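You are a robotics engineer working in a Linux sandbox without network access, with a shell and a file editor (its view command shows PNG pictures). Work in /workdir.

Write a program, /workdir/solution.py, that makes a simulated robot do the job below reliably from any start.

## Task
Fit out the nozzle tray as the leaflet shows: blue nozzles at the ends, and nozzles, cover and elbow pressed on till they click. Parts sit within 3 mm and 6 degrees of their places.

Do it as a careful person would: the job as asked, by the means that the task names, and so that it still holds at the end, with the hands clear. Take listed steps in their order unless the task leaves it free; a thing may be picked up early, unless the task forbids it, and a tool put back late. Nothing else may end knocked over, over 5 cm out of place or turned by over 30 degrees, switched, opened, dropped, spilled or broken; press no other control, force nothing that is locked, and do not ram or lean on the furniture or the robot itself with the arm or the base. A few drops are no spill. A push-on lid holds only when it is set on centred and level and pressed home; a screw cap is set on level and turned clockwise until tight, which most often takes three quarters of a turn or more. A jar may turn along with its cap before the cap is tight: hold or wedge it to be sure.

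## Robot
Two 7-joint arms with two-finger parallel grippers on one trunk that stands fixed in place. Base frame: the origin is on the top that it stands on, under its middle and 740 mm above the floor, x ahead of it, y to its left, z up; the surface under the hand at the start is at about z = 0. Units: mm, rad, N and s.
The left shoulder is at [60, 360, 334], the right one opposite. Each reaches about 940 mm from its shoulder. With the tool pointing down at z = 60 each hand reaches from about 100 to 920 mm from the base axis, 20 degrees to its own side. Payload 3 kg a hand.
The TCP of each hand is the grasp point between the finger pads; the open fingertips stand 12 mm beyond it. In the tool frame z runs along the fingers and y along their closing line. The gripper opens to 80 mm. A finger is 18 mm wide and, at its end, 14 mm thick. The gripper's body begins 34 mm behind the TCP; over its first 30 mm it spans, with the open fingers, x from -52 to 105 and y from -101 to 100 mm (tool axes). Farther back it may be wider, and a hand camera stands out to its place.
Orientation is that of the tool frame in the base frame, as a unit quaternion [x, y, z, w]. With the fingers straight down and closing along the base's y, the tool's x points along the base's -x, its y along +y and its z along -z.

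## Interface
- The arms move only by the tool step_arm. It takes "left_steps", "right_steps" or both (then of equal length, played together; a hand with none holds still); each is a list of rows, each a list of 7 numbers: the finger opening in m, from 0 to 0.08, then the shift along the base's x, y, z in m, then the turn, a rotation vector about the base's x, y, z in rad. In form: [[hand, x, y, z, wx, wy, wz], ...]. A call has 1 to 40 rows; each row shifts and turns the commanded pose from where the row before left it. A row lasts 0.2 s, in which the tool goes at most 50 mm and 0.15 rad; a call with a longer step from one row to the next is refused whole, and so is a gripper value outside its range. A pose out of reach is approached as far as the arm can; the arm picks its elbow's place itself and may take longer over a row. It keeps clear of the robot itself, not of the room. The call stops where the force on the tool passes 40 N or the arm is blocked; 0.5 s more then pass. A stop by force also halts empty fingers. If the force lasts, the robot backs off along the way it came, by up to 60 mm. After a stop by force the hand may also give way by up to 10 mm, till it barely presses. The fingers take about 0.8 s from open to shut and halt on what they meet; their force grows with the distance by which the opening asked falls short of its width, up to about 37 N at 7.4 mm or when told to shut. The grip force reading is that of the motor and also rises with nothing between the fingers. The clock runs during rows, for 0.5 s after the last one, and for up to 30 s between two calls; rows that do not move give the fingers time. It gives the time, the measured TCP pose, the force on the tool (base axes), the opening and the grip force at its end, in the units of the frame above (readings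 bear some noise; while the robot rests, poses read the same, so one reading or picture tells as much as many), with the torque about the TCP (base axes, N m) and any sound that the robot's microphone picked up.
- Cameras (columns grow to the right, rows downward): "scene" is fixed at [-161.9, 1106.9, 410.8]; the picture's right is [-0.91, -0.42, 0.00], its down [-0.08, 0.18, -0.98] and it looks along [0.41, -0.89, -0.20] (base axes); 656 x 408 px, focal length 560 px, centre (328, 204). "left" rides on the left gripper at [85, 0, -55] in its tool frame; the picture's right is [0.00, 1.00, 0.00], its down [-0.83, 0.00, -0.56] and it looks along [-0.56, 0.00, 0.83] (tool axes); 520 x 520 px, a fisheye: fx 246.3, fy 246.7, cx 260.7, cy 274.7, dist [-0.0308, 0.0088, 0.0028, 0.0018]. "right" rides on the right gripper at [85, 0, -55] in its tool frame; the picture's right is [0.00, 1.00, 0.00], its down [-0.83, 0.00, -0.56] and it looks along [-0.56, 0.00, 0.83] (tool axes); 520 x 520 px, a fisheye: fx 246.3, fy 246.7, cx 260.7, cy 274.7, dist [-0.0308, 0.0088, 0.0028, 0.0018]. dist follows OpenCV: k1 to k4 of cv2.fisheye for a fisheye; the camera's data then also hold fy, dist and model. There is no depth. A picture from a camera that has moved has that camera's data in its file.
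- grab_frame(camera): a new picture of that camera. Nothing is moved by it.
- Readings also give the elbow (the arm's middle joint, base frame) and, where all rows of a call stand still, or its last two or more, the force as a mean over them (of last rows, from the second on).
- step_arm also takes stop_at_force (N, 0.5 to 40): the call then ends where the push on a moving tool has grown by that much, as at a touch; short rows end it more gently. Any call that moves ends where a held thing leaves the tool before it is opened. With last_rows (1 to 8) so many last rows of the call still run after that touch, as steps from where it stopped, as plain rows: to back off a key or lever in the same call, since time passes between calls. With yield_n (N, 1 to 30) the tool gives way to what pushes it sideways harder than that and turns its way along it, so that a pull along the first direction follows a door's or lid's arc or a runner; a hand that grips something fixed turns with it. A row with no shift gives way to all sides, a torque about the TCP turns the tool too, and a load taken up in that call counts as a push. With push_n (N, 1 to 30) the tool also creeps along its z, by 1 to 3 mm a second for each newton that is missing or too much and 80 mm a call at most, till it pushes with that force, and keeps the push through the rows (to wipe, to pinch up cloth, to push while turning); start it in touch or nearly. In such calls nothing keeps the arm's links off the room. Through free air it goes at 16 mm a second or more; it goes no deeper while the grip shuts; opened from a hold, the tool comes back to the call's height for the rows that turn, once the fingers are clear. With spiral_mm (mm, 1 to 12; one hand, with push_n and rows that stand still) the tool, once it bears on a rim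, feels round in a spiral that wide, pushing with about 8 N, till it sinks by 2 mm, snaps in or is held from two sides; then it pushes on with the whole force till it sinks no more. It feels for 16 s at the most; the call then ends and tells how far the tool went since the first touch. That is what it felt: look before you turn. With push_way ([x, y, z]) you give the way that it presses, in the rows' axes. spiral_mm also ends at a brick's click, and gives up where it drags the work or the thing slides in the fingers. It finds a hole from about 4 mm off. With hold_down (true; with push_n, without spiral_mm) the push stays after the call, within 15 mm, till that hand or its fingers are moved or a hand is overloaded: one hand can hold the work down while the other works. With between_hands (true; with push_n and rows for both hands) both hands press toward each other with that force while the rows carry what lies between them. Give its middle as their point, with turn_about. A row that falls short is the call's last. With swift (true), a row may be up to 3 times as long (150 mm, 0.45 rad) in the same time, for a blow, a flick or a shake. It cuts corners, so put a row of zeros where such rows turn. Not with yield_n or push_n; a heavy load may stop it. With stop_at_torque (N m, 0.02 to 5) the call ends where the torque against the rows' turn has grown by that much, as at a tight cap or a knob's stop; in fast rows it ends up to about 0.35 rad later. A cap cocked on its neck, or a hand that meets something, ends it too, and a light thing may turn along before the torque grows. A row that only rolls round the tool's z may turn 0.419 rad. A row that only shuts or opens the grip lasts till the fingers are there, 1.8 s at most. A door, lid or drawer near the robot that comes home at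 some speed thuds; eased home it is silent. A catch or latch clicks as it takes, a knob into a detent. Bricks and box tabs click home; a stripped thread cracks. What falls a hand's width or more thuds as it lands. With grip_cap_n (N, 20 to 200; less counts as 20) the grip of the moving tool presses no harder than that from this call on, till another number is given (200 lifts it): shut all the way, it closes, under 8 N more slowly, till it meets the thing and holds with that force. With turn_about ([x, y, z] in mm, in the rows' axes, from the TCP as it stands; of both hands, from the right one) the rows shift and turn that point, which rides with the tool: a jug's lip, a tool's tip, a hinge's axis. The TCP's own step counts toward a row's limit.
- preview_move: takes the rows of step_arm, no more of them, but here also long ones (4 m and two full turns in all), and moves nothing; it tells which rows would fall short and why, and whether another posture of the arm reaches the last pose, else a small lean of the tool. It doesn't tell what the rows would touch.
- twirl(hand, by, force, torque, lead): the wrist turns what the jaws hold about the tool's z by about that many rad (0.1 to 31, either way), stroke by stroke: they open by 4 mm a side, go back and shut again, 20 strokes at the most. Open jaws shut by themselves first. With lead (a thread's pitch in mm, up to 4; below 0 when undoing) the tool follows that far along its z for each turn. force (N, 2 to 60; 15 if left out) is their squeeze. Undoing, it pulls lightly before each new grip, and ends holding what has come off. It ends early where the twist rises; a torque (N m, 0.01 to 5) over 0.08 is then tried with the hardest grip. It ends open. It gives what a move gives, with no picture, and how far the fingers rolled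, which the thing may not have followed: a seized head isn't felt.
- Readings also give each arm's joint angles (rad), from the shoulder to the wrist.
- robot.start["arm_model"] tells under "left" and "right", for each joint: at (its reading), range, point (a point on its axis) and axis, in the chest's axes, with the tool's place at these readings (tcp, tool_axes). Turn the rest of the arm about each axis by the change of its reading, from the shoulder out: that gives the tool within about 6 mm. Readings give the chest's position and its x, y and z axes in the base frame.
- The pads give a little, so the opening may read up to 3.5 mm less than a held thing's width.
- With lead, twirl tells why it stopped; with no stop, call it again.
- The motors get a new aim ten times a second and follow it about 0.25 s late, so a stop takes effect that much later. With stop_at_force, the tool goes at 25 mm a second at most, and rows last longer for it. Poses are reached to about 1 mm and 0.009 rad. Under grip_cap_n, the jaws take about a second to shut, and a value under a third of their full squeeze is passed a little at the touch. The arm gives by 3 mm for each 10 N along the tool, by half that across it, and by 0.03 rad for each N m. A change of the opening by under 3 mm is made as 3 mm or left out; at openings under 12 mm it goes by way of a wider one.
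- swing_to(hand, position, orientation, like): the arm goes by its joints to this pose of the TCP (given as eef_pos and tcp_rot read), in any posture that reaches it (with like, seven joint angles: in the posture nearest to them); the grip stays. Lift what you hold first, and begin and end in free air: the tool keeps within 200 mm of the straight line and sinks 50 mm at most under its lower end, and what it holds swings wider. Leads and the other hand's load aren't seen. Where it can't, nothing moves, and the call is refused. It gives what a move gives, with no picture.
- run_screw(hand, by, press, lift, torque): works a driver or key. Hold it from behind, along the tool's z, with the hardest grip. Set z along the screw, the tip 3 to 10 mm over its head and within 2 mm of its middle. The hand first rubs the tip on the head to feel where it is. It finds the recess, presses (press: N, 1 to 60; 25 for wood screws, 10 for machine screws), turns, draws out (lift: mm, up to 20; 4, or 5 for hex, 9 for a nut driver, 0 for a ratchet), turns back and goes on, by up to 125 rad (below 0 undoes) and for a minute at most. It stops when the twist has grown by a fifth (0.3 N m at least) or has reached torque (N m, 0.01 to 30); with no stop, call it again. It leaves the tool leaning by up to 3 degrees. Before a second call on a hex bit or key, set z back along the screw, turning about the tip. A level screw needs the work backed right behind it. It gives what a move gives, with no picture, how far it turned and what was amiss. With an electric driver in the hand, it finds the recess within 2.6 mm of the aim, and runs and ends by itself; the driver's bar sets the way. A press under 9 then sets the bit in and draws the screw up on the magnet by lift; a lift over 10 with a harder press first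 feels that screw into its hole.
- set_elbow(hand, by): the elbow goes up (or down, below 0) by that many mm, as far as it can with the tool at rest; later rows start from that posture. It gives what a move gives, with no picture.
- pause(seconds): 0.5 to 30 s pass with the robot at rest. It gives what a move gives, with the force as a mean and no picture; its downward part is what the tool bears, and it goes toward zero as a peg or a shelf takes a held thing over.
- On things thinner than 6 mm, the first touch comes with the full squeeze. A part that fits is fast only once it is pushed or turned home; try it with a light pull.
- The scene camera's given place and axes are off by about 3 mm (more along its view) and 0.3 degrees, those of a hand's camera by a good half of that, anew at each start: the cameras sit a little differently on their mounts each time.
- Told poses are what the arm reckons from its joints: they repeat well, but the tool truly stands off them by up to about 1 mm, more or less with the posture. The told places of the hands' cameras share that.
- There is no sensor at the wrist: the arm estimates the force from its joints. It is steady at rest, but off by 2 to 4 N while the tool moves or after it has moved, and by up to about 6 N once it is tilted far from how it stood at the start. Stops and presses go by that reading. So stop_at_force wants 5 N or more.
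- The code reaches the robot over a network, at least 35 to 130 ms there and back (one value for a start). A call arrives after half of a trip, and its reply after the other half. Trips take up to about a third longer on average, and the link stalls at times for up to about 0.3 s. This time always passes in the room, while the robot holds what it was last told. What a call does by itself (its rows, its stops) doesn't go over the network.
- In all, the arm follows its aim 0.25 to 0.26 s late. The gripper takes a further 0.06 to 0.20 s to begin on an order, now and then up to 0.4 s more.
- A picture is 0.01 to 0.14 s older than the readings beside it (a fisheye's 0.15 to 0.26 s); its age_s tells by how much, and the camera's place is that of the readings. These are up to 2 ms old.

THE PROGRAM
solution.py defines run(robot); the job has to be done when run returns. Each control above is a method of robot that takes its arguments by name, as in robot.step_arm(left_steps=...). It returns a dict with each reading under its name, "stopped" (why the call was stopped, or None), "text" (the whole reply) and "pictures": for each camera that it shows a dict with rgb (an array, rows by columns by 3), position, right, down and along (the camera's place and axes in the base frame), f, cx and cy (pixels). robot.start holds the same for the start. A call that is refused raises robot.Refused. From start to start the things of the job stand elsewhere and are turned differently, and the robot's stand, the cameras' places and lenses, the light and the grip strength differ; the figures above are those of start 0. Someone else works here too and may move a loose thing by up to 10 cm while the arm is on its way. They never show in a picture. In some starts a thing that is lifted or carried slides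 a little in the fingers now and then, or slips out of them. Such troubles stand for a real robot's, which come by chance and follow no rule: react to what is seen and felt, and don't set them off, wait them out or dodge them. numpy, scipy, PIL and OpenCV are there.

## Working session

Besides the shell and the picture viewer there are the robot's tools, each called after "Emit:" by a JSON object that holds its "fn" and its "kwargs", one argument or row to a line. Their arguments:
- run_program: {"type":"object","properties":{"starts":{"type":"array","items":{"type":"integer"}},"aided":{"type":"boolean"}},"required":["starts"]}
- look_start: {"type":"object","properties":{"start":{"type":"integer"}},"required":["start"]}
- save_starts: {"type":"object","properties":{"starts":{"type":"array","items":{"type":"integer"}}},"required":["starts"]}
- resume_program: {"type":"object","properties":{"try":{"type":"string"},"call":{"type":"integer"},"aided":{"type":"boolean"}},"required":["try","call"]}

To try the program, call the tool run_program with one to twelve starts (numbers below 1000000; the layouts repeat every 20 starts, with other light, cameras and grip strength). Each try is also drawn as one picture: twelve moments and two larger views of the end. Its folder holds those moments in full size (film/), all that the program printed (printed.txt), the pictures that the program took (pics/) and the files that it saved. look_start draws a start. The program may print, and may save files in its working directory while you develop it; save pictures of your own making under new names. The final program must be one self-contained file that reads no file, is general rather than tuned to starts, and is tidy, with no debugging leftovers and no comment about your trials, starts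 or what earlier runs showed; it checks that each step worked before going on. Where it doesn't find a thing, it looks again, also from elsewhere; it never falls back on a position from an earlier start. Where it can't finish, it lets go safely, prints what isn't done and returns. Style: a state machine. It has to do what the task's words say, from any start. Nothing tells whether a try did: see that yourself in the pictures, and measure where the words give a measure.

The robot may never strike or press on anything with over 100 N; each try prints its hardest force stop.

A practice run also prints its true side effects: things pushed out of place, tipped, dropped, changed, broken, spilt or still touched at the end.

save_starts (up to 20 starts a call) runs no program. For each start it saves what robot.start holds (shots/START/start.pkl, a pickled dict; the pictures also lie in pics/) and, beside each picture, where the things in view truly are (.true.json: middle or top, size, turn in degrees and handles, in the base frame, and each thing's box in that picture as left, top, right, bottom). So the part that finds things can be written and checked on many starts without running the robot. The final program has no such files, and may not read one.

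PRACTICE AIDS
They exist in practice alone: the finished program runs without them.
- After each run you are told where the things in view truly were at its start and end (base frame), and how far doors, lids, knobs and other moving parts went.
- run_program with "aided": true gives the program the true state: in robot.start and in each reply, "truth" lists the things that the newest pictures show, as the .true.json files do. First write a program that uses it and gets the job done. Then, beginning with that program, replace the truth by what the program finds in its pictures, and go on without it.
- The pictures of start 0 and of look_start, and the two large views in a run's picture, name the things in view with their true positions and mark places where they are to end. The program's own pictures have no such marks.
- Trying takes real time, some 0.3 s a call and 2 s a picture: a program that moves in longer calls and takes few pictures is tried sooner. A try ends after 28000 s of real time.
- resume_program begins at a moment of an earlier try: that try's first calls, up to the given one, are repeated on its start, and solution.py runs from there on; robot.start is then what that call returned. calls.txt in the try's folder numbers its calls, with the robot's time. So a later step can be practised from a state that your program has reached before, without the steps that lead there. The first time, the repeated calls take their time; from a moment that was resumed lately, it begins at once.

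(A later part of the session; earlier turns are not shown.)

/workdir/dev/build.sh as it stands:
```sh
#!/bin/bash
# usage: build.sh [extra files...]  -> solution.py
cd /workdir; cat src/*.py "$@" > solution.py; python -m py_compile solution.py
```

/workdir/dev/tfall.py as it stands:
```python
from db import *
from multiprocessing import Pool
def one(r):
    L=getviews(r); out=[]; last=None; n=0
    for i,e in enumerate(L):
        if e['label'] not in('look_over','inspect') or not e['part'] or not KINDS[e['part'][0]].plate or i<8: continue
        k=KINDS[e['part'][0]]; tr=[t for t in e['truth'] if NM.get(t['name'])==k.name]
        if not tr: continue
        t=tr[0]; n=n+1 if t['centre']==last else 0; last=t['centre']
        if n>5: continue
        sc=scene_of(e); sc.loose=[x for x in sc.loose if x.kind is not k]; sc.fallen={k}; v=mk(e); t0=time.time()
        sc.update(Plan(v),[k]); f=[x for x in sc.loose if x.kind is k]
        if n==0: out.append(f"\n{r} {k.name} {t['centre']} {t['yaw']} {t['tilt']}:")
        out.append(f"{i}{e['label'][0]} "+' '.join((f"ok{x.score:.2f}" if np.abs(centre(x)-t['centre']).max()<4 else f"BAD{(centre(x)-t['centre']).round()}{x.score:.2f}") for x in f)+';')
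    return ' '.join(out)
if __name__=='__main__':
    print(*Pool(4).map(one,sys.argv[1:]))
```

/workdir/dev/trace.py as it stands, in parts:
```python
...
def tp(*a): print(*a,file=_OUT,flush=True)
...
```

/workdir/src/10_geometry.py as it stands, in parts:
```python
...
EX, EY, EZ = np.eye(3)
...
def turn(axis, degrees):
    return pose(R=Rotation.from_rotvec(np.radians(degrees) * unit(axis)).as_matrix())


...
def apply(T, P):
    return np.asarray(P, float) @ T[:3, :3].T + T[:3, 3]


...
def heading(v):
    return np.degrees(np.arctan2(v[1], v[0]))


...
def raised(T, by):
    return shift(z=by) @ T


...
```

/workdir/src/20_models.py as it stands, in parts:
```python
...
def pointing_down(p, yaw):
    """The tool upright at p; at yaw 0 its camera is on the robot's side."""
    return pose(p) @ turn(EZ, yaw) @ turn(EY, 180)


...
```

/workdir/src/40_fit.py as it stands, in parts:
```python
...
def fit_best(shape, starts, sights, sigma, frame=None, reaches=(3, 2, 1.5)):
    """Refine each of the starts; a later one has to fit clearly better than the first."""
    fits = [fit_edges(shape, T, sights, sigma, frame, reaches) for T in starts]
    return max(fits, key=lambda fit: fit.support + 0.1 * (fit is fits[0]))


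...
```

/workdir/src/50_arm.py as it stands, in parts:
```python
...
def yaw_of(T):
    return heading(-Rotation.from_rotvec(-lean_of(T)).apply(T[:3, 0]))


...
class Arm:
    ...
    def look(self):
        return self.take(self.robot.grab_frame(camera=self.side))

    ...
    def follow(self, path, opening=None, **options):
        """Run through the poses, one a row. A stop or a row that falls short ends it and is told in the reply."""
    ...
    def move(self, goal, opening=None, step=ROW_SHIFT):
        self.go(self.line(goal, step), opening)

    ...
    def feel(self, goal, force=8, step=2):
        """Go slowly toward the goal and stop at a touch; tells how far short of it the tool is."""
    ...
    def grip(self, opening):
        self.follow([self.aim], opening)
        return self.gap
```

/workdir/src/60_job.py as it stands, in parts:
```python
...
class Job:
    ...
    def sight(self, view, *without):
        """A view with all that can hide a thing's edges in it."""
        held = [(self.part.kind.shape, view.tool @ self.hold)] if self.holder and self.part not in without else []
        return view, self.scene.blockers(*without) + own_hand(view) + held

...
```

```bash
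cd /workdir; sed -n 1,300p src/60_job.py
```

```text
# ---------------------------------------------------------------- the job

HOVER = 42
CRAMPED = 1.5
SEATED = 4.0
WRING = 7.5
MOST_SETBACKS, MOST_TROUBLES, MOST_PASSES = 4, 24, 260
# The way of a plate's lowest corner: along and across the tray, under its rim, and the plate's pitch and roll.
WAYS_IN = {TRAY_LINER: ((-2.5, -3.4, -4, 1.5, 25), (-2.5, -3.4, 5, 1.5, 25), (1.6, -3.4, 5, 1.5, 25), (1.6, -3.4, 14, 1.5, 25),
                        (0, -3.4, 26, 0, 25), (0, -1.4, 26, 0, 13), (0, 0, 25, 0, 0)),
           TRAY_COVER: ((-2.5, -2.5, -4, 1.2, 6), (-2.5, -2.5, 4.5, 1.2, 6), (1.2, 1, 4.5, 1.2, 6), (1.2, 1, 4.5, 0, 0))}
ASIDE = ((0, 0), (0, 0), (1.5, 0), (-1.5, 0), (0, 1.5), (0, -1.5), (1.7, 1.7), (-1.7, -1.7), (1.7, -1.7), (-1.7, 1.7))
ELBOW_OUT = [-0.6, 0.8, 1.2, 2.6, 0.1, -0.1]
LOOKOUTS = [(320, 0), (320, 250), (320, -250), (320, 480), (320, -480), (460, 130), (460, -130), (460, 400),
            (460, -400), (140, 0), (160, 220), (160, -220), (160, 560), (160, -560), (360, 680), (360, -680)]


class Job:
    """A state machine: each state is a method that does its work, checks it, and returns the next state."""

    def __init__(self, robot):
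        readings = dict(robot.start)
        self.robot, self.scene = robot, Scene()
        self.left, self.right = self.arms = [Arm(robot, side, readings) for side in ("left", "right")]
        self.planner = Planner(self.scene, self.arms)
        self.steps = list(STEPS)
        self.begin_step()

    def begin_step(self):
        self.troubles = self.fumbles = self.rakes = self.misses = self.setbacks = self.passes = self.high_end = 0
        self.part = self.grip = self.holder = self.hold = self.held_gap = None
        self.fitter = self.seat = self.seat_turn = self.clue = None
        self.lookouts = list(LOOKOUTS)
        for arm in self.arms:
            arm.unreached, arm.clicks = [], 0

    def run(self):
        state = self.survey
        while state and self.troubles < MOST_TROUBLES and self.passes < MOST_PASSES:
            self.passes += 1
            try:
                state = state()
            except (Trouble, self.robot.Refused) as trouble:
                print(f"{self.step.kind.name}: {trouble}")
                self.troubles += 1
                state = self.recover
        self.finish()

    # ---- helpers

    @property
    def step(self):
        return self.steps[0]

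    @property
    def clicked(self):
        return self.left.clicks + self.right.clicks > 0

    @property
    def offset(self):
        """Where the held part is from its seat."""
        return (inverse(self.seat) @ self.holder.measured @ self.hold)[:3, 3]

    def travel(self, arm, goal, opening=None, alone=True):
        """Take an arm to a pose, turning well in front of the leaflet; if alone, the other arm goes home first."""
        if alone:
            self.send_home(self.planner.other(arm))
            if arm.askew and arm is not self.holder:
                self.straighten(arm)
        limit = np.inf
        if self.scene.leaflet is not None:
            foot = min(apply(self.scene.leaflet, (x, 0, 0))[0] for x in (-LEAFLET_WIDTH / 2, LEAFLET_WIDTH / 2))
            limit = foot - (115 if arm is self.holder and self.part.kind.plate else 55)
        arm.travel(goal, opening, limit)

    def straighten(self, arm):
        """Take an arm up into the open, and there back into the plain posture."""
        azimuth, radius, _, roll = arm.polar(arm.aim)[:4]
        self.travel(arm, arm.from_polar([azimuth, np.clip(radius, 380, 560), SWING_HEIGHT, roll, 0, 0]), alone=False)
        with suppress(self.robot.Refused):
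            arm.swing(arm.aim)

    def send_home(self, arm):
        if arm.askew and not arm.at_home:
            self.straighten(arm)
        if not arm.at_home:
            self.travel(arm, arm.home, alone=False)
        if arm.askew:
            arm.swing(arm.home)

    def holding(self):
        return self.holder is not None and abs(self.holder.gap - self.held_gap) < 0.45 * self.held_gap

    def check_hold(self):
        if not self.holding():
            raise Trouble("it has slipped out of the fingers")

    def close_on(self, arm, width, T):
        """Shut the fingers on the part, which is at pose T, and make this arm its holder."""
        gap = arm.grip(0)
        least, most = (0.45 * width, width + 2) if self.grip.makeshift else (width - 3.5, width + 0.8)
        if not least < gap < most:
            raise Trouble(f"the fingers closed to {gap:.1f} mm, not on {width:.0f} mm")
        self.holder, self.held_gap, self.hold, self.setbacks = arm, gap, inverse(arm.measured) @ T, 0
        self.hold[1, 3] -= apply(self.hold, (0, 0, inverse(self.hold)[2, 3]))[1]

    def let_go(self):
        arm, self.holder = self.holder, None
        arm.grip(arm.gap + RELEASE + 0.7)
        return arm

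    def count_as_fitted(self, arm):
        self.fitter, self.part.T = arm, self.seat @ self.seat_turn
        self.scene.fitted.append(self.part)

    def sight(self, view, *without):
        """A view with all that can hide a thing's edges in it."""
        held = [(self.part.kind.shape, view.tool @ self.hold)] if self.holder and self.part not in without else []
        return view, self.scene.blockers(*without) + own_hand(view) + held

    def find_in_hand(self, view):
        """Measure the hold anew, for a part may have slid or turned between the pads."""
        kind, sights = self.part.kind, [self.sight(view, self.part)]
        pads, fits = view.tool @ shift(z=TIP / 2), []
        for slid in (False, True):
            starts = [view.tool @ self.hold]
            if slid:
                starts = search_edges(kind.shape, fits[0].T, sights, (2, 0, 7, 0, 18, 0), (1, 1, 1, 1, 3, 1), pads)
            if len(kind.turns) < 3:
                steps = (1,) * 5 + (0.3 if kind.plate else 2,)
                starts = [U for T in starts for U in search_edges(kind.shape, T, sights, (0,) * 5 + (15,), steps, T)]
            sigma = (1.5, 0.4, 1.5, 0.7, 3, 4) if slid or kind.plate else (0.15, 0.4, 0.3, 0.5, 0.3, 4)
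            fits.append(fit_best(kind.shape, starts, sights, sigma, pads, (5, 3, 2, 1.5)))
        fit = fits[fits[1].support > fits[0].support + 0.15]
        if fit.support < 0.35:
            raise Trouble("it is not made out in the hand")
        self.hold = inverse(view.tool) @ fit.T

    def find_seat(self, views):
        """Measure the seat anew, for the tray has some play. The first view is the one from higher up."""
        scene, base = self.scene, self.scene.base(self.step)
        shape, above = (scene.assembly(), scene.fitted) if base is scene.tray else (base.kind.shape, [])
        sights = [self.sight(view, base, *above) for view in views]
        starts = search_edges(shape, scene.place(base.kind), sights[:1], (4, 4, 0, 0, 0, 0), (1,) * 6)
        fit = fit_best(shape, starts, sights, (2, 2, 0.6, 0.12, 0.12, 0.4), reaches=(3, 2, 1.5, 1.5))
        if fit.support < 0.3:
            raise Trouble(f"the {base.kind.name} is not made out")
        base.T, self.seat = fit.T, fit.T @ self.step.seat

    def measure(self, views):
        """Add the holder's view to the views, and find the part in the hand and its seat in them."""
        self.check_hold()
        views.append(self.holder.look())
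        self.find_in_hand(views[-1])
        self.find_seat(views)

    def lifted_end(self, view):
        """0 if the view shows the tray on the board, 1 or -1 for its higher end if it is lifted, None if unclear."""
        kit, shape = self.scene.kit, self.scene.assembly()
        sights = [self.sight(view, self.scene.tray, *self.scene.fitted)]
        starts = search_edges(shape, kit, sights, (2, 2, 0, 0, 0, 0), (1,) * 6, kit)
        supports = {0: fit_best(shape, starts, sights, (1, 1, 0.5, 0.1, 0.1, 0.3), raised(kit, RIM)).support + 0.04}
        for end in (1, -1):
            hinge = kit @ shift(-150 * end, 0, BOARD_TOP)
            tilted = hinge @ turn(EY, -2.8 * end) @ shift(152 * end, 0, -BOARD_TOP)
            starts = search_edges(shape, tilted, sights, (4, 1, 0, 0, 1.8, 0), (1, 1, 1, 1, 0.2, 1), hinge)
            fit = fit_best(shape, starts[:2], sights, (1, 1, 1, 0.5, 0.2, 0.3), hinge)
            supports[end] = fit.support * (apply(fit.T, (150 * end, 0, 0))[2] > 3.8)
        return max(supports, key=supports.get) if max(supports.values()) > 0.25 else None

    def draw_up(self):
        """Lift what is held, and tell whether it came free. A part that takes the tray along is put back."""
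        arm, start = self.holder, self.holder.measured
        if self.scene.in_tray(start @ self.hold, 32) and not self.part.kind.plate:
            for rise in (8, 17):
                arm.move(raised(start, rise), step=3)
                if self.holding() and self.lifted_end(arm.look()) != 0:
                    arm.feel(start, step=1.5)
                    return False
        arm.move(raised(start, 30), step=10)
        return True

    def seat_tool(self):
        """The holder's pose when the part is in its seat."""
        return self.seat @ self.seat_turn @ inverse(self.hold)

    def checkpoint(self):
        """The pose from which the arm that has fitted a part looks back at it."""
        return at_height(upright(self.fitter.aim), max(100, self.seat[2, 3] + 60))

    def look_over(self, p):
        """Look down on a point with the arm that does it best; None if neither can."""
        heights = (290, 230) if self.step.kind.plate else (190, 260)
        choices = [(self.planner.viewing(arm, p, 0, heights), arm) for arm in self.arms]
        choice, arm = min(choices, key=lambda item: item[0].cost + 0.001 * np.linalg.norm(item[1].shoulder[:2] - p[:2]))
        if choice.pose is not None:
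            self.travel(arm, choice.pose, 80)
            return Plan(arm.look())

    # ---- states: finding

    def survey(self):
        plans = []
        for arm, y in ((self.right, -190), (self.right, -420), (self.left, 40), (self.left, 270)):
            self.travel(arm, pointing_down((370, y, 230), 0), 80)
            plans.append(Plan(arm.look()))
        self.scene.set_up([plan.view for plan in plans])
        while self.scene.kit is None and self.lookouts:
            plans += filter(None, [self.look_over(self.lookouts.pop(0))])
            self.scene.set_up([plan.view for plan in plans])
        if self.scene.kit is None:
            print("The tray is nowhere to be seen.")
            return None
        for plan in plans:
            self.scene.update(plan)
        return self.choose

    def choose(self):
        """Decide on the part for the next step, first of all one that has fallen into the tray, and on the arm."""
        if not self.steps:
            return None
        if self.clue is not None:
            self.lookouts, self.clue = [self.clue] + LOOKOUTS, None
            return self.search
        things = [t for t in self.scene.loose if t.kind is self.step.kind]
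        choices = [(self.planner.picking(self.step, t), t) for t in things]
        choices = [(grip, t) for grip, t in choices if grip.arm]
        if not choices:
            return self.search
        self.seat, self.seat_turn = self.scene.seat(self.step), pose()
        self.grip, self.part = min(choices, key=lambda item: (
            item[1].score < SURE, not self.scene.in_tray(item[1].T), item[0].cost))
        return self.inspect

    def search(self):
        """Look from the next lookout; after the first few, with nothing taken for granted."""
        if len(self.lookouts) == len(LOOKOUTS) - 3:
            self.scene.fallen.add(self.step.kind)
            self.left.unreached, self.right.unreached = [], []
        if not self.lookouts:
            print(f"No {self.step.kind.name} is to be seen within reach.")
            return None
        plan = self.look_over(self.lookouts.pop(0))
        if plan:
            self.scene.update(plan)
        return self.choose

    def inspect(self):
        """Find the part and its neighbours anew from close by, and settle the grip."""
        arm, old = self.grip.arm, self.part
        viewpoint = self.planner.viewing(arm, old.middle, yaw_of(self.grip.tool), (105, 150, 200), old).pose
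        if viewpoint is None:
            return self.approach
        self.travel(arm, viewpoint, 50)
        view = arm.look()
        self.scene.loose.remove(old)
        self.scene.update(Plan(view))
        fresh = [t for t in self.scene.loose if t.kind is old.kind and t.view is view and t.score > SURE - 0.04
                 and np.linalg.norm(t.middle - old.middle) < 30]
        new = min(fresh, key=lambda t: np.linalg.norm(t.middle - old.middle), default=None)
        starts = [pose(nearer * unit(old.view.eye - old.middle)) @ old.T for nearer in (0, -5, 5, -10, 10)]
        fit = fit_best(old.kind.shape, starts, [self.sight(view)], (2, 2, 3, 3, 3, 5), reaches=(5, 3, 2, 1.5))
        if fit.support > (new.score + 0.2 if new else 0.65):
            new = Thing(old.kind, fit.T, view, fit.support)
            self.scene.note(new)
        if new is None and old.score < SURE:
            self.scene.loose = [t for t in self.scene.loose if t.score >= SURE or t.view is not view]
            return self.choose
        if new is None:
            self.clue = old.middle
            raise Trouble("it is not where it was seen")
        self.part = new
        self.grip = self.planner.picking(self.step, self.part, variety=np.clip(self.fumbles - 1, 0, 4))
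        if not self.grip.arm:
            return self.choose
        return self.make_room if self.grip.room < CRAMPED else self.approach

    # ---- states: taking

    def make_room(self):
        """Turn first to a neighbour that lies in the fingers' way, if that one is easier to take away."""
        near = [t for t in self.scene.loose
                if t is not self.part and not t.upright and np.linalg.norm(t.middle - self.part.middle) < 45]
        for thing in near:
            grip = self.planner.picking(self.step, thing)
            if grip.room > self.grip.room + 1:
                self.grip, self.part = grip._replace(makeshift=True), thing
        cornered = self.grip.room < 0.5 * (1 + self.fumbles) and not self.part.kind.plate
        return self.rake if cornered and self.rakes < 2 + self.fumbles else self.approach

    def rake(self):
        """Drag a part that the fingers cannot get round out of its corner, pressing lightly on its top."""
        arm = self.grip.arm
        choice = self.planner.raking(self.part, arm, self.grip.room)
        if choice.pose is None:
            return self.approach
        tool, drag = choice.pose
        self.travel(arm, raised(tool, 15), 0)
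        if arm.feel(raised(tool, -9), step=1.5):
```

```bash
cd /workdir; sed -n 300,600p src/60_job.py; cat dev/tsmoke.py; cat dev/trace.py; ls runs | tail -20
```

```text
        if arm.feel(raised(tool, -9), step=1.5):
            arm.slide([raised(arm.aim, -6 * GIVE)])
            arm.feel(drag @ arm.aim, force=14)
            self.part.T = blend(pose(), drag, 0.7) @ self.part.T
        arm.move(raised(arm.aim, 30), step=10)
        self.rakes += 1
        return self.inspect

    def approach(self):
        """Hover over the part, see that it is still there, and correct the grip. It may have fallen into its seat."""
        arm, part = self.grip.arm, self.part
        self.travel(arm, raised(self.grip.tool, HOVER), self.grip.opening)
        sights = [self.sight(arm.look())]
        spans = (3 + 12 * part.kind.plate, 3, 0, 0, 0, 0)
        starts = search_edges(part.kind.shape, part.T, sights, spans, (1,) * 6, level(part.T))
        fit = fit_best(part.kind.shape, starts, sights, (1.5, 1.5, 0.6, 1, 1, 3))
        if fit.support < 0.42:
            self.scene.loose.remove(part)
            self.clue = part.middle
            raise Trouble("it is not under the hand")
        if not self.misses and part.kind.misfit(fit.T, self.seat) < SEATED:
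            self.scene.loose.remove(part)
            self.count_as_fitted(arm)
            return self.press
        moved = fit.T @ inverse(part.T)
        tool = pose(apply(moved, self.grip.tool[:3, 3])) @ turn(EZ, heading(moved[:3, 0])) @ pose(R=self.grip.tool[:3, :3])
        self.grip, part.T = self.grip._replace(tool=tool), fit.T
        return self.pick

    def pick(self):
        arm, tool = self.grip.arm, self.grip.tool
        arm.move(raised(tool, HOVER - 8))
        short = arm.feel(tool, step=3)
        if short > 3:
            raise Trouble(f"the fingers met something {short:.0f} mm early")
        if short:
            arm.slide([raised(arm.aim, 1.5)])
        self.close_on(arm, self.grip.width, self.part.T)
        self.scene.loose.remove(self.part)
        if not self.draw_up():
            return self.release
        self.check_hold()
        return self.route

    def route(self):
        """The holder fits the part itself, passes it on, or lays it down for a better grip."""
        if self.grip.makeshift or self.setbacks >= MOST_SETBACKS:
            return self.lay_down
        ways = ((self.planner.fitting(self.step, self.holder, self.hold).cost, self.present),
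                (self.planner.taking(self.step, self.holder, self.hold, self.held_gap).cost, self.hand_over),
                (LAY_DOWN_COST + 3, self.lay_down))
        return min(ways, key=lambda way: way[0])[1]

    def hand_over(self):
        giver, kind = self.holder, self.part.kind
        taker = self.planner.other(giver)
        meeting = self.planner.meeting(giver, self.hold)
        grip = self.planner.taking(self.step, giver, self.hold, self.held_gap).pose
        self.travel(giver, upright(meeting))
        giver.move(meeting)
        self.check_hold()
        T = giver.measured @ self.hold
        ready = T @ grip @ shift(z=-100)
        taker.swing(at_height(ready, SWING_HEIGHT), ELBOW_OUT + [-2.8 if abs(yaw_of(ready)) > 90 else 0.35])
        taker.go(taker.line(ready) + taker.line(T @ grip @ shift(z=-32), 30, ready), kind.top[1] + 16)
        view = taker.look()
        sights = [(view, own_hand(view) + [(hand_shape(giver.gap), meeting)])]
        starts = search_edges(kind.shape, T, sights, (6, 2, 5, 0, 15, 0), (1.5, 1, 1.25, 1, 5, 1), meeting)
        fit = fit_best(kind.shape, starts, sights, (2, 1.5, 2, 6, 3, 1.5), meeting, (5, 3, 2, 1.5))
        self.check_hold()
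        if fit.support < 0.35:
            raise Trouble("it is not made out in the other hand")
        taker.move(fit.T @ grip @ shift(z=-20))
        if taker.feel(fit.T @ grip, step=3) > 2:
            raise Trouble("the taking hand met something early")
        if taker.grip(0) > kind.top[1] + 0.8:
            # It has caught the giver's pads: it takes a little less of the part.
            taker.grip(kind.top[1] + 12)
            taker.move(taker.aim @ shift(z=-2.5))
        self.close_on(taker, kind.top[1], fit.T)
        giver.grip(giver.gap + 12)
        giver.move(giver.aim @ shift(z=-80), step=20)
        self.send_home(giver)
        taker.move(upright(taker.aim))
        taker.raise_elbow()
        self.check_hold()
        return self.route

    def lay_down(self):
        arm = self.holder
        T = self.planner.laying(self.part, arm, self.hold).pose
        if T is None:
            raise Trouble("there is no free place for it")
        tool = T @ inverse(self.hold)
        self.travel(arm, raised(tool, 15))
        self.check_hold()
        arm.feel(raised(tool, -1))
        self.let_go()
        arm.move(raised(arm.aim, 30), step=10)
        self.scene.loose.append(Thing(self.part.kind, T, self.part.view))
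        self.fumbles += 1
        return self.choose

    # ---- states: fitting

    def present(self):
        """Bring the part over its seat, measuring both on the way down."""
        arm = self.holder
        self.seat, self.seat_turn = self.scene.seat(self.step), self.planner.fitting(self.step, arm, self.hold).pose
        above = at_height(self.seat_tool(), TRAVEL_HEIGHT + 12 * self.setbacks)
        aside = pose(-(35, 10)[self.setbacks % 2] * unit(above[:3, 0] * (1, 1, 0))) @ above
        self.travel(arm, aside if arm.reaches(aside) else above)
        views = []
        self.measure(views)
        goal = raised(self.seat_tool(), self.step.depth + 8)
        arm.move(at_height(goal, arm.aim[2, 3]))
        if arm.feel(goal, step=5):
            self.clue, self.setbacks = self.seat[:3, 3], MOST_SETBACKS
            raise Trouble("something stands in its way")
        self.measure(views)
        return self.slip_in if self.part.kind.plate else self.insert

    def slip_in(self):
        """Dip a far corner of a plate into the tray, slide it up to the end wall, and lower the rest after it."""
        arm, corner = self.holder, np.array([146, 27, self.part.kind.points[:, 2].min()])
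        far = turn(EZ, 0 if self.seat[:3, 1] @ self.scene.kit[:3, 1] > 0 else 180)
        path, start = [], arm.aim
        for along, aside, sunk, pitch, roll in WAYS_IN[self.part.kind]:
            tilted = pose(corner) @ turn(EY, pitch) @ turn(EX, -roll) @ pose(-corner)
            move = far @ shift(along, aside, self.step.depth - sunk) @ tilted @ far
            goal = self.seat @ move @ inverse(self.seat) @ self.seat_tool()
            path += arm.line(goal, 2, start) + [goal]
            start = goal
        arm.slide(path, stop_at_force=15)
        return self.insert

    def insert(self):
        """Lower the part toward its seat till it touches; after a miss, the next try is a little aside."""
        arm, step, tool = self.holder, self.step, self.seat_tool()
        if not step.kind.plate:
            tool = tool @ shift(*ASIDE[self.misses % len(ASIDE)])
            arm.move(raised(tool, step.depth + 4))
        short = arm.feel(raised(tool, -1), step=1.5) - 1
        self.check_hold()
        if short > step.depth + 3:
            raise Trouble(f"it has met something {short:.0f} mm above its seat")
        return self.wring if short > (3 if step.clicks else 1) and not step.kind.plate else self.push_home

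    def wring(self):
        """Work in a part that is tight, or that sticks on the rim, by turning it to and fro; it may turn in the grip."""
        arm, step, home = self.holder, self.step, self.seat_tool()[2, 3]
        if step.clicks:
            arm.push(16, home + 3.5, WRING, skid=1.4)
        else:
            arm.push(25, home - 0.3, WRING, skid=2)
        self.check_hold()
        self.find_in_hand(arm.look())
        if len(step.kind.turns) == 1:
            arm.slide(arm.line(pose(arm.aim[:3, 3], self.seat_tool()[:3, :3])))
        return self.push_home

    def push_home(self):
        """Push a part that has gone in till it clicks."""
        arm, step = self.holder, self.step
        if step.clicks and not self.clicked and self.offset[2] < step.caught + 3:
            arm.push(23, self.seat_tool()[2, 3] - 3, skid=1.4)
            if not self.clicked:
                self.find_in_hand(arm.look())
        self.check_hold()
        high, beside = self.offset[2], np.hypot(*self.offset[:2])
        if not self.clicked and (high > step.caught or beside > 4):
            self.misses += 1
            raise Trouble(f"it has landed {high:.0f} mm above its seat and {beside:.0f} mm beside it")
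        return self.release

    def release(self):
        """Let go of a part that is fast in the tray."""
        seated = self.offset[2] < 2 and not self.step.clicks
        arm = self.let_go()
        self.count_as_fitted(arm)
        arm.move(raised(arm.aim, 24), step=6)
        return self.check_tray if seated else self.press

    def press(self):
        """Press the part level, and home if it has not clicked yet, with the shut fingertips."""
        arm = self.fitter
        top = apply(self.part.T, (0, 0, self.part.kind.points[:, 2].max()))
        tool = pointing_down(top + TIP * EZ, yaw_of(arm.aim))
        arm.move(raised(tool, 14), 0)
        arm.feel(raised(tool, -3), step=1.5)
        if not self.clicked:
            arm.push(34, tool[2, 3] - 3)
        arm.push(14, tool[2, 3] - 3)
        arm.move(raised(tool, 14))
        return self.check_tray

    def check_tray(self):
        """See that the light tray still stands between its clamps; a doubt is tested from higher up."""
        arm = self.fitter
        for rise in (0, 45):
            arm.move(raised(self.checkpoint(), rise), 50)
            self.high_end = self.lifted_end(arm.look())
            if not self.high_end:
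                return self.check
        return self.reseat

    def reseat(self):
        """One end of the tray hangs on its clamp: take the tray by its sides and slide it up to the other clamp."""
        arm, back = self.fitter, self.fitter.aim
        tool, slid = self.planner.tray_grip(arm), 0
        self.travel(arm, raised(tool, 45), 80)
        if arm.feel(tool, step=3) < 3:
            arm.grip(0)
            slid = 15 - arm.feel(pose(-15 * self.high_end * self.scene.kit[:3, 0]) @ tool, force=10, step=1)
            arm.grip(80)
        self.travel(arm, back)
        return self.check_tray if slid > 2.5 else self.check

    def check(self):
        """See that the part sits in its seat."""
        arm, step, seat = self.fitter, self.step, self.part.T
        arm.move(self.checkpoint())
        sights = [self.sight(arm.look(), self.part)]
        starts = search_edges(step.kind.shape, seat, sights, (2, 2, 0, 0, 0, 0), (1,) * 6)
        fit = fit_best(step.kind.shape, starts, sights, (1.5, 1.5, 1, 1, 1, 5))
        seen = fit.support > 0.4 and step.kind.misfit(fit.T, seat) < SEATED
        if not self.clicked and (not seen or step.clicks and self.misses < 2):
            self.misses += 1
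            self.scene.fitted.remove(self.part)
            self.scene.note(Thing(step.kind, fit.T, sights[0][0]))
            raise Trouble("it has not clicked" if seen else "it does not sit in its seat")
        if step.clicks and not (seen and self.clicked):
            print(f"The {step.kind.name} was not both heard to click and seen in its seat.")
        self.part.T = level((fit.T if seen else seat) @ inverse(self.seat_turn))
        self.steps.pop(0)
        self.begin_step()
        return self.choose

    # ---- states: troubles and the end

    def recover(self):
        """Get the hands into free air, then go on with what is still held or look for the part again."""
        self.fumbles += self.holder is None
        if self.holder and not self.holding():
            self.clue, self.holder = self.holder.aim[:3, 3], None
        self.scene.fallen.add(self.step.kind)
        for arm in self.arms:
            if arm is not self.holder and not arm.at_home:
                arm.grip(max(arm.opening, arm.gap + RELEASE))
                with suppress(Trouble):
                    arm.move(arm.aim @ shift(z=-80), step=10)
        if self.scene.kit is None:
            return self.survey
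        if self.holder:
            self.setbacks += 1
            return self.route if self.draw_up() else self.release
        if self.part in self.scene.fitted:
            return self.press if self.step.clicks and not self.clicked else self.check
        return self.choose

    def finish(self):
        """Set down what is still held, take the hands clear, and tell how far the job got."""
        for action in (self.set_down, lambda: self.send_home(self.left), lambda: self.send_home(self.right)):
            try:
                action()
            except (Trouble, self.robot.Refused) as trouble:
                print(f"At the end: {trouble}")
        left = ", ".join(step.kind.name for step in self.steps)
        print(f"Not done: {left}" if left else "The tray is fitted out.")

    def set_down(self):
        """Lay down what is held; failing that, let it go where it touches ground."""
        with suppress(Trouble):
            if self.holding() and self.draw_up():
                self.part.T = self.holder.aim @ self.hold
                self.lay_down()
        if self.holding():
            self.holder.feel(at_height(self.holder.aim, TIP))
            arm = self.let_go()
            arm.move(raised(arm.aim, 30), step=10)


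def run(robot):
    Job(robot).run()
from db import *
for r in sys.argv[1:]:
    L=getviews(r); V=[mk(e) for e in L[2:6]]; t=time.time()
    sc=Scene(); sc.set_up(V)
    for v in V: sc.update(Plan(v))
    print(r,sc.kit[:2,3].round(1),round(heading(sc.kit[:3,0]),1),round(time.time()-t,1))
    report(sc,truths(L[:6]),r)


# ======== dev tracing
import pickle, time, sys
_LOG=[]; _OUT=open('trace.txt','w'); _TRUTH=[None]; _JOB=[None]
def tp(*a): print(*a,file=_OUT,flush=True)
def _f(T):
    return f"{np.round(T[:3,3],1)} r{np.round(np.degrees(Rotation.from_matrix(T[:3,:3]).as_rotvec()),1)}"
def _wrap_state(name):
    f=getattr(Job,name)
    def g(self):
        t=time.process_time(); tp(f"== {name} [{self.steps[0].kind.name if self.steps else ''}] t={self.left.readings['time_s']} call={_CALLS[0]}")
        _snap(self,name)
        if self.left.readings['time_s']>3500 and name not in('finish','lay_down'): print('WATCHDOG'); return None
        try: r=f(self)
        except Exception as e: tp('   !!',type(e).__name__,e); raise
        finally: _dump()
        if name in('choose','inspect','make_room') and self.grip and self.grip.arm and self.part:
            g_=self.grip; tp(f"   part {self.part.middle.round(1)} up={self.part.upright} sc={self.part.score:.2f} grip {g_.arm.side} cost {g_.cost:.1f}{' M'*g_.makeshift} w{g_.width:.1f} o{g_.opening:.0f} at {g_.tool[:3,3].round(1)} yaw {yaw_of(g_.tool):.0f} lean {angle(g_.tool[:3,2],-EZ):.0f} room {self.scene.room(g_.tool,g_.opening):.1f} cpu {time.process_time()-t:.1f}")
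        return r
    g.__name__=name; setattr(Job,name,g)
for _n in 'survey choose search inspect make_room rake approach pick route hand_over lay_down present slip_in insert wring push_home release press check_tray reseat check recover finish'.split(): _wrap_state(_n)
_CALLS=[0]; _SAVED=[0]
def _dump():
    with open('views.pkl','ab') as f:
        while _LOG: pickle.dump(_LOG.pop(0),f)
_take=Arm.take
def take(self,reply):
    v=_take(self,reply); v.index=_SAVED[0]; _SAVED[0]+=1; j=_JOB[0]
    _LOG.append(dict(side=self.side,pic=reply['pictures'][self.side],gap=self.gap,mount=self.mount,truth=reply.get('truth'),label=sys._getframe(2).f_code.co_name,
        hold=None if not j or j.holder is None else j.hold.copy(),part=None if not j or not j.part else (j.part.kind.name,j.part.T.copy()),
        kit=j and j.scene.kit,leaflet=j and j.scene.leaflet,tray=j and j.scene.tray and j.scene.tray.T,loose=j and [(t.kind.name,t.T,t.score) for t in j.scene.loose],fitted=j and [(t.kind.name,t.T) for t in j.scene.fitted]))
    _TRUTH[0]=reply.get('truth'); tp(f"   view {v.index} {self.side} {_LOG[-1]['label']} tool {v.tool[:3,3].round(1)} aimerr {(v.tool-self.aim)[:3,3].round(1) if hasattr(self,'aim') else ''}")
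    return v
Arm.take=take
_fit=fit_edges
_NM={id(NOZZLE):'drip',id(CONE):'cone',id(ELBOW):'elbow',id(LINER):'liner',id(COVER):'cover',id(EMPTY_TRAY.shape):'nozzle tray'}
def _say(who,shape,T,r):
    if who not in('best_fit','calibrate_mount','<listcomp>','fit_best'):
        s=''
        if _TRUTH[0] and id(shape) in _NM:
            P=shape.surface(10); c=apply(r.T,(P.min(0)+P.max(0))/2); c=c if shape is not ELBOW else apply(r.T,(10,0,6))
            ts=[t for t in _TRUTH[0] if _NM[id(shape)] in t['name']]
            if ts:
                t=min(ts,key=lambda t:np.linalg.norm(c-t['centre'])); s=f" ERR {(c-t['centre']).round(1)} tilt {angle(r.T[:3,2],EZ):.1f}/{t['tilt']} yaw {heading(r.T[:3,0]):.1f}/{t['yaw']}"
        tp(f"   fit {who} {_NM.get(id(shape))} sup {r.support:.2f} at {r.T[:3,3].round(1)} d {(r.T-T)[:3,3].round(1)}{s}")
    return r
def fit_edges(shape,T,*a,**k): return _say(sys._getframe(1).f_code.co_name,shape,T,_fit(shape,T,*a,**k))
_fb=fit_best
def fit_best(shape,S,*a,**k): return _say(sys._getframe(1).f_code.co_name,shape,S[0],_fb(shape,S,*a,**k))
_fih=Job.find_in_hand
def find_in_hand(self,view):
    old=self.hold; _fih(self,view); d=self.hold@inverse(old); tp('   hold',self.hold[:3,3].round(1),'change',(self.hold-old)[:3,3].round(1),np.degrees(rotation_between(old,self.hold)).round(1))
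Job.find_in_hand=find_in_hand
_follow=Arm.follow
def follow(self,path,opening=None,**o):
    r=_follow(self,path,opening,**o); who=sys._getframe(1).f_code.co_name; who=sys._getframe(2).f_code.co_name if who=='follow2' else who
    if who=='slide': tp(f"   joints {self.side} {self.aim[:3,3].round(0)} yaw {yaw_of(self.aim):.0f} lean {angle(self.aim[:3,2],-EZ):.0f} {np.round(r[self.side+'_joint angles'],1)}")
    if who!='slide' or r['halted'] or r.get('heard'):
        tp(f"   {who} {self.side} {o or ''} at {self.measured[:3,3].round(1)} goal {path[-1][:3,3].round(1)} F {r[self.side+'_ft_force']} gap {self.gap} {r.get('heard') or ''} {(r['halted'] or '').split('hand): ')[-1][:50]}", [l for l in r['text'].splitlines() if 'first touch' in l] if 'spiral_mm' in o else '')
    return r
Arm.follow=follow
_swing=Arm.swing
def swing(self,goal,like=None):
    b=np.round(self.readings[self.side+'_joint angles'],1); _swing(self,goal,like); tp(f"   swing {self.side} {b} -> {np.round(self.readings[self.side+'_joint angles'],1)} err {(self.measured-goal)[:3,3].round(1)}")
Arm.swing=swing
class _Counting:
    def __init__(s,r): s.r=r; s.start=r.start; s.Refused=r.Refused
    def __getattr__(s,n):
        _CALLS[0]+=1; return getattr(s.r,n)
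import io,base64,types
_FIXED=list(PARTS)+[EMPTY_TRAY]+list(STEPS)
class _P(pickle.Pickler):
    def persistent_id(s,o):
        for i,x in enumerate(_FIXED):
            if o is x: return str(i)
        if isinstance(o,_Counting): return 'robot'
        if isinstance(o,dict) and 'rgb' in o and 'position' in o: return 'none'
        if isinstance(o,np.ndarray) and o.size>100000: return 'none'
        if isinstance(o,type) and globals().get(o.__name__) is o and o.__module__==__name__: return 'c'+o.__name__
def _snap(j,name):
    b=io.BytesIO(); _P(b).dump((name,j,_SAVED[0]))
    with open('snaps.txt','a') as f: print(_CALLS[0],name,base64.b64encode(b.getvalue()).decode(),file=f)
RESUME=None
Rod.fillet=0.0
def run(robot):
    global MOST_TROUBLES; MOST_TROUBLES=DEV_TROUBLES
    np.set_printoptions(suppress=True); r=_Counting(robot)
    if RESUME:
        View.eye=np.array([250.,-150.,250.])
        class U(pickle.Unpickler):
            def persistent_load(s,i): return r if i=='robot' else None if i=='none' else globals()[i[1:]] if i[0]=='c' else _FIXED[int(i)]
        name,j,_SAVED[0]=U(io.BytesIO(base64.b64decode(RESUME[1]))).load(); _CALLS[0]=RESUME[0]; _SAVED[0]=0
        for k,v in dict(clue=None,rakes=0).items(): j.__dict__.setdefault(k,v)
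        j.troubles=0
        _JOB[0]=j; first=getattr(j,name)
        if 'experiment' in globals(): experiment(j); _dump(); return
        real=j.survey; j.survey=lambda:(j.__dict__.pop('survey'),first)[1]
    else: j=Job(r)
    _JOB[0]=j; j.run(); _dump(); tp('END',j.left.readings['time_s'],[s.kind.name for s in j.steps])
DEV_TROUBLES=9
061_start76
062_start69
062_start70
062_start71
062_start74
062_start77
062_start96
063_start74
064_start80
064_start81
064_start82
064_start83
064_start84
064_start85
064_start86
064_start87
064_start88
064_start89
064_start93
064_start94
```

```bash
cd /workdir/dev; echo $PYTHONPATH; PYTHONPATH=.:$PYTHONPATH python /tmp/mem.py 064_start81; cat audit.py; for s in 81 82 83 84 85 86 87 88 89; do (cd ..; python dev/audit.py 064_start$s); done
```

```text
start 81 81
views 177 98
plans 383 383 1.5082485675811768
set_up 559 386 5.135098218917847
update 559 404 5.632574796676636
update 559 404 5.084927558898926
update 559 405 5.527559995651245
update 559 405 6.296607255935669
import sys,glob,re
for pat in sys.argv[1:]:
  for d in sorted(glob.glob(f'/workdir/runs/{pat}*')):
    T=open(d+'/trace.txt').read(); n=lambda s:T.count(s)
    chk=[(float(m[0]),float(m[1].split()[2])) for m in re.findall(r'fit check \S+ sup (\S+) at \[.*?\] d \[\s*(.*?)\]',T)]
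    F=max(abs(float(x.split(',')[2])) for x in re.findall(r' F \[(.*?)\]',T))
    print(d.split('/')[-1],f"snap {n(' snap')} minchk {min(c[0] for c in chk):.2f} dz {max(abs(c[1]) for c in chk):.1f} Fz {F:.0f}",' '.join(f"{k} {n('== '+k)}" for k in 'hand_over lay_down wring rake reseat search recover'.split() if n('== '+k)), 'thud'*n('thud'))
064_start81 snap 8 minchk 0.63 dz 0.6 Fz 24 hand_over 10 lay_down 6 wring 7 search 3 recover 3 thud
064_start82 snap 8 minchk 0.59 dz 0.8 Fz 20 hand_over 4 lay_down 2 wring 6 search 2 recover 2 
064_start83 snap 8 minchk 0.57 dz 0.9 Fz 24 hand_over 3 lay_down 2 wring 7 
064_start84 snap 8 minchk 0.66 dz 0.6 Fz 25 hand_over 6 lay_down 1 wring 7 search 2 recover 3 thud
064_start85 snap 8 minchk 0.64 dz 0.6 Fz 35 hand_over 6 lay_down 5 wring 7 search 2 recover 2 
064_start86 snap 8 minchk 0.56 dz 0.5 Fz 30 hand_over 5 lay_down 3 wring 6 
064_start87 snap 8 minchk 0.61 dz 0.8 Fz 22 hand_over 8 lay_down 7 wring 7 rake 3 search 2 recover 3 
064_start88 snap 8 minchk 0.57 dz 0.6 Fz 24 hand_over 4 lay_down 2 wring 7 
064_start89 snap 8 minchk 0.58 dz 0.8 Fz 25 hand_over 4 lay_down 2 wring 6 search 1 recover 1 
```

```bash
cd /workdir; sed -i 's/sc.update(Plan(v))/sc.update(v)/' dev/tsmoke.py dev/tfall.py; dev/build.sh dev/trace.py; ls runs/064_start84; cat runs/064_start84/printed.txt | tail -30; grep -n "elbow" runs/064_start84/trace.txt | tail -30; tail -60 runs/064_start84/trace.txt
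```

```text
calls.txt
film
film.png
pics
printed.txt
snaps.txt
solution.py
trace.txt
views.pkl
white nozzle: the left arm was halted: stopped in row 7 (left hand): the held thing left the tool; the commanded pose is now the measured one
white nozzle: it is not under the hand
blue nozzle: it has met something 15 mm above its seat
The tray is fitted out.
794:== choose [elbow] t=1199.2 call=448
796:== inspect [elbow] t=1199.2 call=448
799:   fit inspect elbow sup 0.78 at [ 374.5 -322.5   20.3] d [ 0.1  0.1 -0.1]
801:== approach [elbow] t=1203.7 call=450
804:   fit approach elbow sup 0.78 at [ 374.2 -322.4   20. ] d [-0.3  0.  -0.3]
805:== pick [elbow] t=1209.4 call=452
810:== route [elbow] t=1217.2 call=456
811:== hand_over [elbow] t=1217.2 call=456
817:   fit hand_over elbow sup 0.81 at [411.4  46.8 137.4] d [ 0.8 -0.4  0.2]
828:== route [elbow] t=1255.3 call=472
829:== present [elbow] t=1255.3 call=472
832:   fit find_in_hand elbow sup 0.77 at [250.4 -76.6 100.3] d [-0.1  0.   0.2]
833:   fit find_in_hand elbow sup 0.79 at [250.4 -76.4 100.4] d [0.  0.2 0.1]
839:   fit find_in_hand elbow sup 0.78 at [ 252.1 -111.3   96.7] d [-0.   0.   0.1]
840:   fit find_in_hand elbow sup 0.79 at [ 252.1 -111.2   96.8] d [0.  0.1 0.1]
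843:== insert [elbow] t=1267.4 call=477
846:== wring [elbow] t=1276.4 call=479
853:   fit find_in_hand elbow sup 0.74 at [ 251.8 -111.3   78.4] d [0. 0. 0.]
854:   fit find_in_hand elbow sup 0.75 at [ 251.8 -111.3   78.5] d [ 0.  -0.   0.1]
857:== push_home [elbow] t=1291.5 call=486
865:   fit find_in_hand elbow sup 0.29 at [ 252.  -111.3   74.1] d [0.2 0.  0.2]
866:   fit find_in_hand elbow sup 0.77 at [ 252.  -111.9   78. ] d [ 0.1 -0.9  1. ]
868:== release [elbow] t=1300.1 call=493
871:== press [elbow] t=1307.8 call=495
883:== check_tray [elbow] t=1323.8 call=506
889:== check [elbow] t=1324.9 call=508
892:   fit check elbow sup 0.79 at [ 251.8 -111.3   76.4] d [ 0.8 -0.3  0. ]
   feel right {'stop_at_force': 8} at [ 252.1 -111.8  118.7] goal [ 252.1 -112.4  118.4] F [0.8, -1.3, 0.8] gap 17.0   
   view 87 right measure tool [ 252.2 -111.7  118.4] aimerr [0.1 0.6 0. ]
   fit find_in_hand elbow sup 0.78 at [ 252.1 -111.3   96.7] d [-0.   0.   0.1]
   fit find_in_hand elbow sup 0.79 at [ 252.1 -111.2   96.8] d [0.  0.1 0.1]
   hold [-0.5  0.1 21.7] change [-0.  -0.  -0.1] [-0.  -0.1  0. ]
   fit find_seat cover sup 0.75 at [ 252.  -112.    61.4] d [ 0.1 -0.1 -0.6]
== insert [elbow] t=1267.4 call=477
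   joints right [ 252. -112.  114.] yaw 94 lean 0 [ 0.5 -0.2  0.5  3.   0.3  0.3 -0.9]
   feel right {'stop_at_force': 8} at [ 252.5 -111.9  107.9] goal [ 252.1 -112.4   97.1] F [-1.8, -3.2, 2.6] gap 17.0  the force on the tool changed by as much as was as 
== wring [elbow] t=1276.4 call=479
   push right  at [ 252.4 -111.6  106.1] goal [ 252.1 -112.1  105.9] F [1.9, -2.5, -0.3] gap 17.0   
   push right  at [ 252.3 -111.8  103.7] goal [ 252.1 -112.1  103.9] F [0.4, -2.3, -0.9] gap 17.0   
   push right  at [ 252.2 -111.5  102.1] goal [ 252.1 -112.1  101.9] F [0.4, -1.2, -1.9] gap 17.0   
   push right  at [ 252.  -111.6  100. ] goal [ 252.1 -112.1   99.9] F [-0.7, -2.3, -1.1] gap 17.0   
   push right  at [ 252.  -111.6  100. ] goal [ 252.1 -112.1   99.9] F [-0.6, -2.2, -1.2] gap 17.0   
   view 88 right wring tool [ 251.8 -111.6  100.1] aimerr [-0.3  0.5  0.2]
   fit find_in_hand elbow sup 0.74 at [ 251.8 -111.3   78.4] d [0. 0. 0.]
   fit find_in_hand elbow sup 0.75 at [ 251.8 -111.3   78.5] d [ 0.  -0.   0.1]
   hold [-0.5  0.1 21.7] change [-0. -0. -0.] [ 0.  -0.   0.3]
   joints right [ 252. -112.  100.] yaw 94 lean 0 [ 0.4 -0.1  0.5  3.   0.2  0.3 -0.9]
== push_home [elbow] t=1291.5 call=486
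   push right  at [ 252.1 -111.2   99.6] goal [ 252.1 -112.1   97.9] F [0.4, -2.2, 1.5] gap 17.0   
   push right  at [ 252.3 -110.9   98.9] goal [ 252.1 -112.1   95.9] F [-7.1, -5.6, 14.4] gap 17.0   
   push right  at [ 252.6 -111.    98.2] goal [ 252.1 -112.1   93.9] F [-7.4, -2.8, 15.2] gap 17.0   
   push right  at [ 252.3 -110.6   96.4] goal [ 252.1 -112.1   91.9] F [-7.0, -3.2, 17.4] gap 17.0   
   push right  at [ 252.4 -110.5   95. ] goal [ 252.1 -112.1   89.9] F [-8.0, -3.9, 20.7] gap 17.0   
   push right  at [ 251.9 -111.3   95.6] goal [ 252.1 -112.1   94.9] F [-0.4, 0.6, -1.6] gap 17.0   
   view 89 right push_home tool [ 251.9 -111.7   95.5] aimerr [-0.3  0.5  0.6]
   fit find_in_hand elbow sup 0.29 at [ 252.  -111.3   74.1] d [0.2 0.  0.2]
   fit find_in_hand elbow sup 0.77 at [ 252.  -111.9   78. ] d [ 0.1 -0.9  1. ]
   hold [ 0.2 -0.1 17.5] change [ 0.6 -0.2 -4.2] [0.2 1.1 3.3]
== release [elbow] t=1300.1 call=493
   grip right  at [ 251.8 -111.4   95.5] goal [ 252.1 -112.1   94.9] F [0.1, -0.7, -2.6] gap 22.1   
   joints right [ 252. -112.  119.] yaw 94 lean 0 [ 0.5 -0.2  0.5  3.   0.3  0.4 -0.9]
== press [elbow] t=1307.8 call=495
   joints right [ 252. -112.  126.] yaw 94 lean 0 [ 0.5 -0.3  0.5  3.   0.3  0.4 -0.9]
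   feel right {'stop_at_force': 8} at [ 252.9 -111.2  114.7] goal [ 252.  -112.   109.4] F [-0.7, -1.0, 0.9] gap 0.0  the force on the tool changed by as much as was as 
   push right  at [ 253.  -110.9  114.6] goal [ 252.  -112.   112.7] F [-1.9, -1.9, 7.6] gap 0.0   
   push right  at [ 252.6 -110.9  114.5] goal [ 252.  -112.   110.7] F [-2.7, -4.3, 14.6] gap 0.0   
   push right  at [ 252.6 -110.8  114.3] goal [ 252.  -112.   108.7] F [-2.0, -5.2, 20.5] gap 0.0   
   push right  at [ 252.5 -110.9  113.2] goal [ 252.  -112.   106.7] F [-5.0, -8.7, 24.6] gap 0.0 snap  
   push right  at [ 252.5 -110.8  113.3] goal [ 252.  -112.   112.9] F [-0.9, -2.3, 4.8] gap 0.0   
   push right  at [ 252.8 -110.9  113.3] goal [ 252.  -112.   110.9] F [-2.9, -0.3, 7.7] gap 0.0   
   push right  at [ 252.7 -110.8  113.2] goal [ 252.  -112.   108.9] F [-1.1, -5.0, 17.3] gap 0.0   
   push right  at [ 252.3 -111.   113.3] goal [ 252.  -112.   112.9] F [0.3, -1.2, 4.9] gap 0.0   
   joints right [ 252. -112.  126.] yaw 94 lean 0 [ 0.5 -0.2  0.5  3.   0.3  0.4 -0.9]
== check_tray [elbow] t=1323.8 call=506
   joints right [ 252. -112.  136.] yaw 94 lean 0 [ 0.5 -0.3  0.5  3.   0.3  0.4 -0.9]
   view 90 right check_tray tool [ 252.  -111.6  136.2] aimerr [ 0.1  0.1 -0.2]
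   fit lifted_end None sup 0.72 at [ 252.  -111.3   -0.4] d [ 0.1  0.7 -0.4]
   fit lifted_end None sup 0.66 at [ 251.7 -113.2    0.5] d [ 0.8  2.  -2.2]
   fit lifted_end None sup 0.71 at [ 252.2 -110.7   -0.2] d [ 1.3  1.1 -2.8]
== check [elbow] t=1324.9 call=508
   joints right [ 252. -112.  136.] yaw 94 lean 0 [ 0.5 -0.3  0.5  3.   0.3  0.4 -0.9]
   view 91 right check tool [ 252.  -111.7  136.1] aimerr [ 0.   0.  -0.3]
   fit check elbow sup 0.79 at [ 251.8 -111.3   76.4] d [ 0.8 -0.3  0. ]
== choose [] t=1331.8 call=510
== finish [] t=1331.8 call=510
   joints right [ 330. -600.  430.] yaw 0 lean 0 [-0.5 -0.6 -0.2  2.4 -0.1  1.4 -0.6]
END 1337.0 []
```

```bash
cd /workdir; cat dev/resume.sh; cat > /tmp/ex.py <<'E'
def experiment(j):
    arm=j.fitter; part=j.part
    tool=pointing_down(apply(part.T,(0,0,part.kind.top[0]))-(0,0,0),yaw_of(arm.aim))
    sights=[j.sight(arm.look(),part)]
    fit=fit_best(part.kind.shape,[part.T],sights,(1.5,1.5,1,1,1,5)); tp('yaw',heading(fit.T[:3,0]),'seat',heading(part.T[:3,0]))
    tool=pointing_down(apply(fit.T,(0,0,part.kind.top[0])),yaw_of(arm.aim))
    arm.move(raised(tool,20),30); arm.feel(tool,step=3); arm.grip(0)
    for k in range(4):
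        r=arm.follow([arm.aim@turn(EZ,-2)]*2); tp(r[arm.side+'_ft_torque'],yaw_of(arm.measured))
    arm.grip(30); arm.move(raised(arm.aim,40),step=10)
    sights=[j.sight(arm.look(),part)]
    fit=fit_best(part.kind.shape,[part.T],sights,(1.5,1.5,1,1,1,5)); tp('yaw',heading(fit.T[:3,0]),'seat',heading(part.T[:3,0]))
E
dev/resume.sh 064_start84 508 check /tmp/ex.py
```

```text
#!/bin/bash
# usage: resume.sh RUN CALL [STATE] [extra.py]
cd /workdir; L=$(grep "^$2 $3" runs/$1*/snaps.txt | head -1); set -- "$1" "$2" "$3" "$4"
echo "RESUME=($2,'$(echo $L | cut -d' ' -f3)')" > /tmp/res.py; echo "resume at $(echo $L | cut -d' ' -f1,2)"
dev/build.sh dev/trace.py /tmp/res.py $4
resume at 508 check
```

Emit:
{"fn": "resume_program", "kwargs": {
  "try": "064_start84",
  "call": 508
}}

```text
start 84: the program ran to its end; ended at 1336 s after 11 calls; force stops 0; side effects: none; picture: runs/065_start84/film.png
truly, at the start (base frame, mm): tray liner middle [440.0, 80.0, 30.0], turned -90.0 degrees; splash cone middle [344.0, -275.0, 23.0], turned -73.0 degrees; white drip nozzle middle [318.0, 254.0, 20.0], turned 25.0 degrees; white drip nozzle middle [370.0, 122.0, 20.0], turned 78.0 degrees; blue drip nozzle middle [340.0, 156.0, 28.0], turned -90.0 degrees; white drip nozzle middle [385.0, 90.0, 20.0], turned -6.0 degrees; white drip nozzle middle [331.0, -63.0, 20.0], turned 86.0 degrees; blue drip nozzle middle [340.0, 24.0, 28.0], turned -90.0 degrees; tray cover middle [442.0, -246.0, 25.0], turned -94.0 degrees; feed elbow middle [373.0, -333.0, 20.0], turned -71.0 degrees; tray leaflet middle [612.0, -103.0, 133.0], turned -90.0 degrees; tray kit board middle [335.0, -110.0, 16.0], turned -90.0 degrees; nozzle tray middle [250.0, -110.0, 35.0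], turned -90.0 degrees
truly, at the end (base frame, mm): tray liner middle [251.0, -111.0, 40.0], turned -90.0 degrees; white drip nozzle middle [251.0, -146.0, 37.0], turned 135.0 degrees; white drip nozzle middle [251.0, -30.0, 37.0], turned -16.0 degrees; tray cover middle [251.0, -110.0, 65.0], turned -90.0 degrees; feed elbow middle [250.0, -120.0, 83.0], turned -94.0 degrees; nozzle tray middle [251.0, -110.0, 35.0], turned -90.0 degrees; tray kit board middle [335.0, -110.0, 16.0], turned -90.0 degrees; tray leaflet middle [612.0, -103.0, 133.0], turned -90.0 degrees
```

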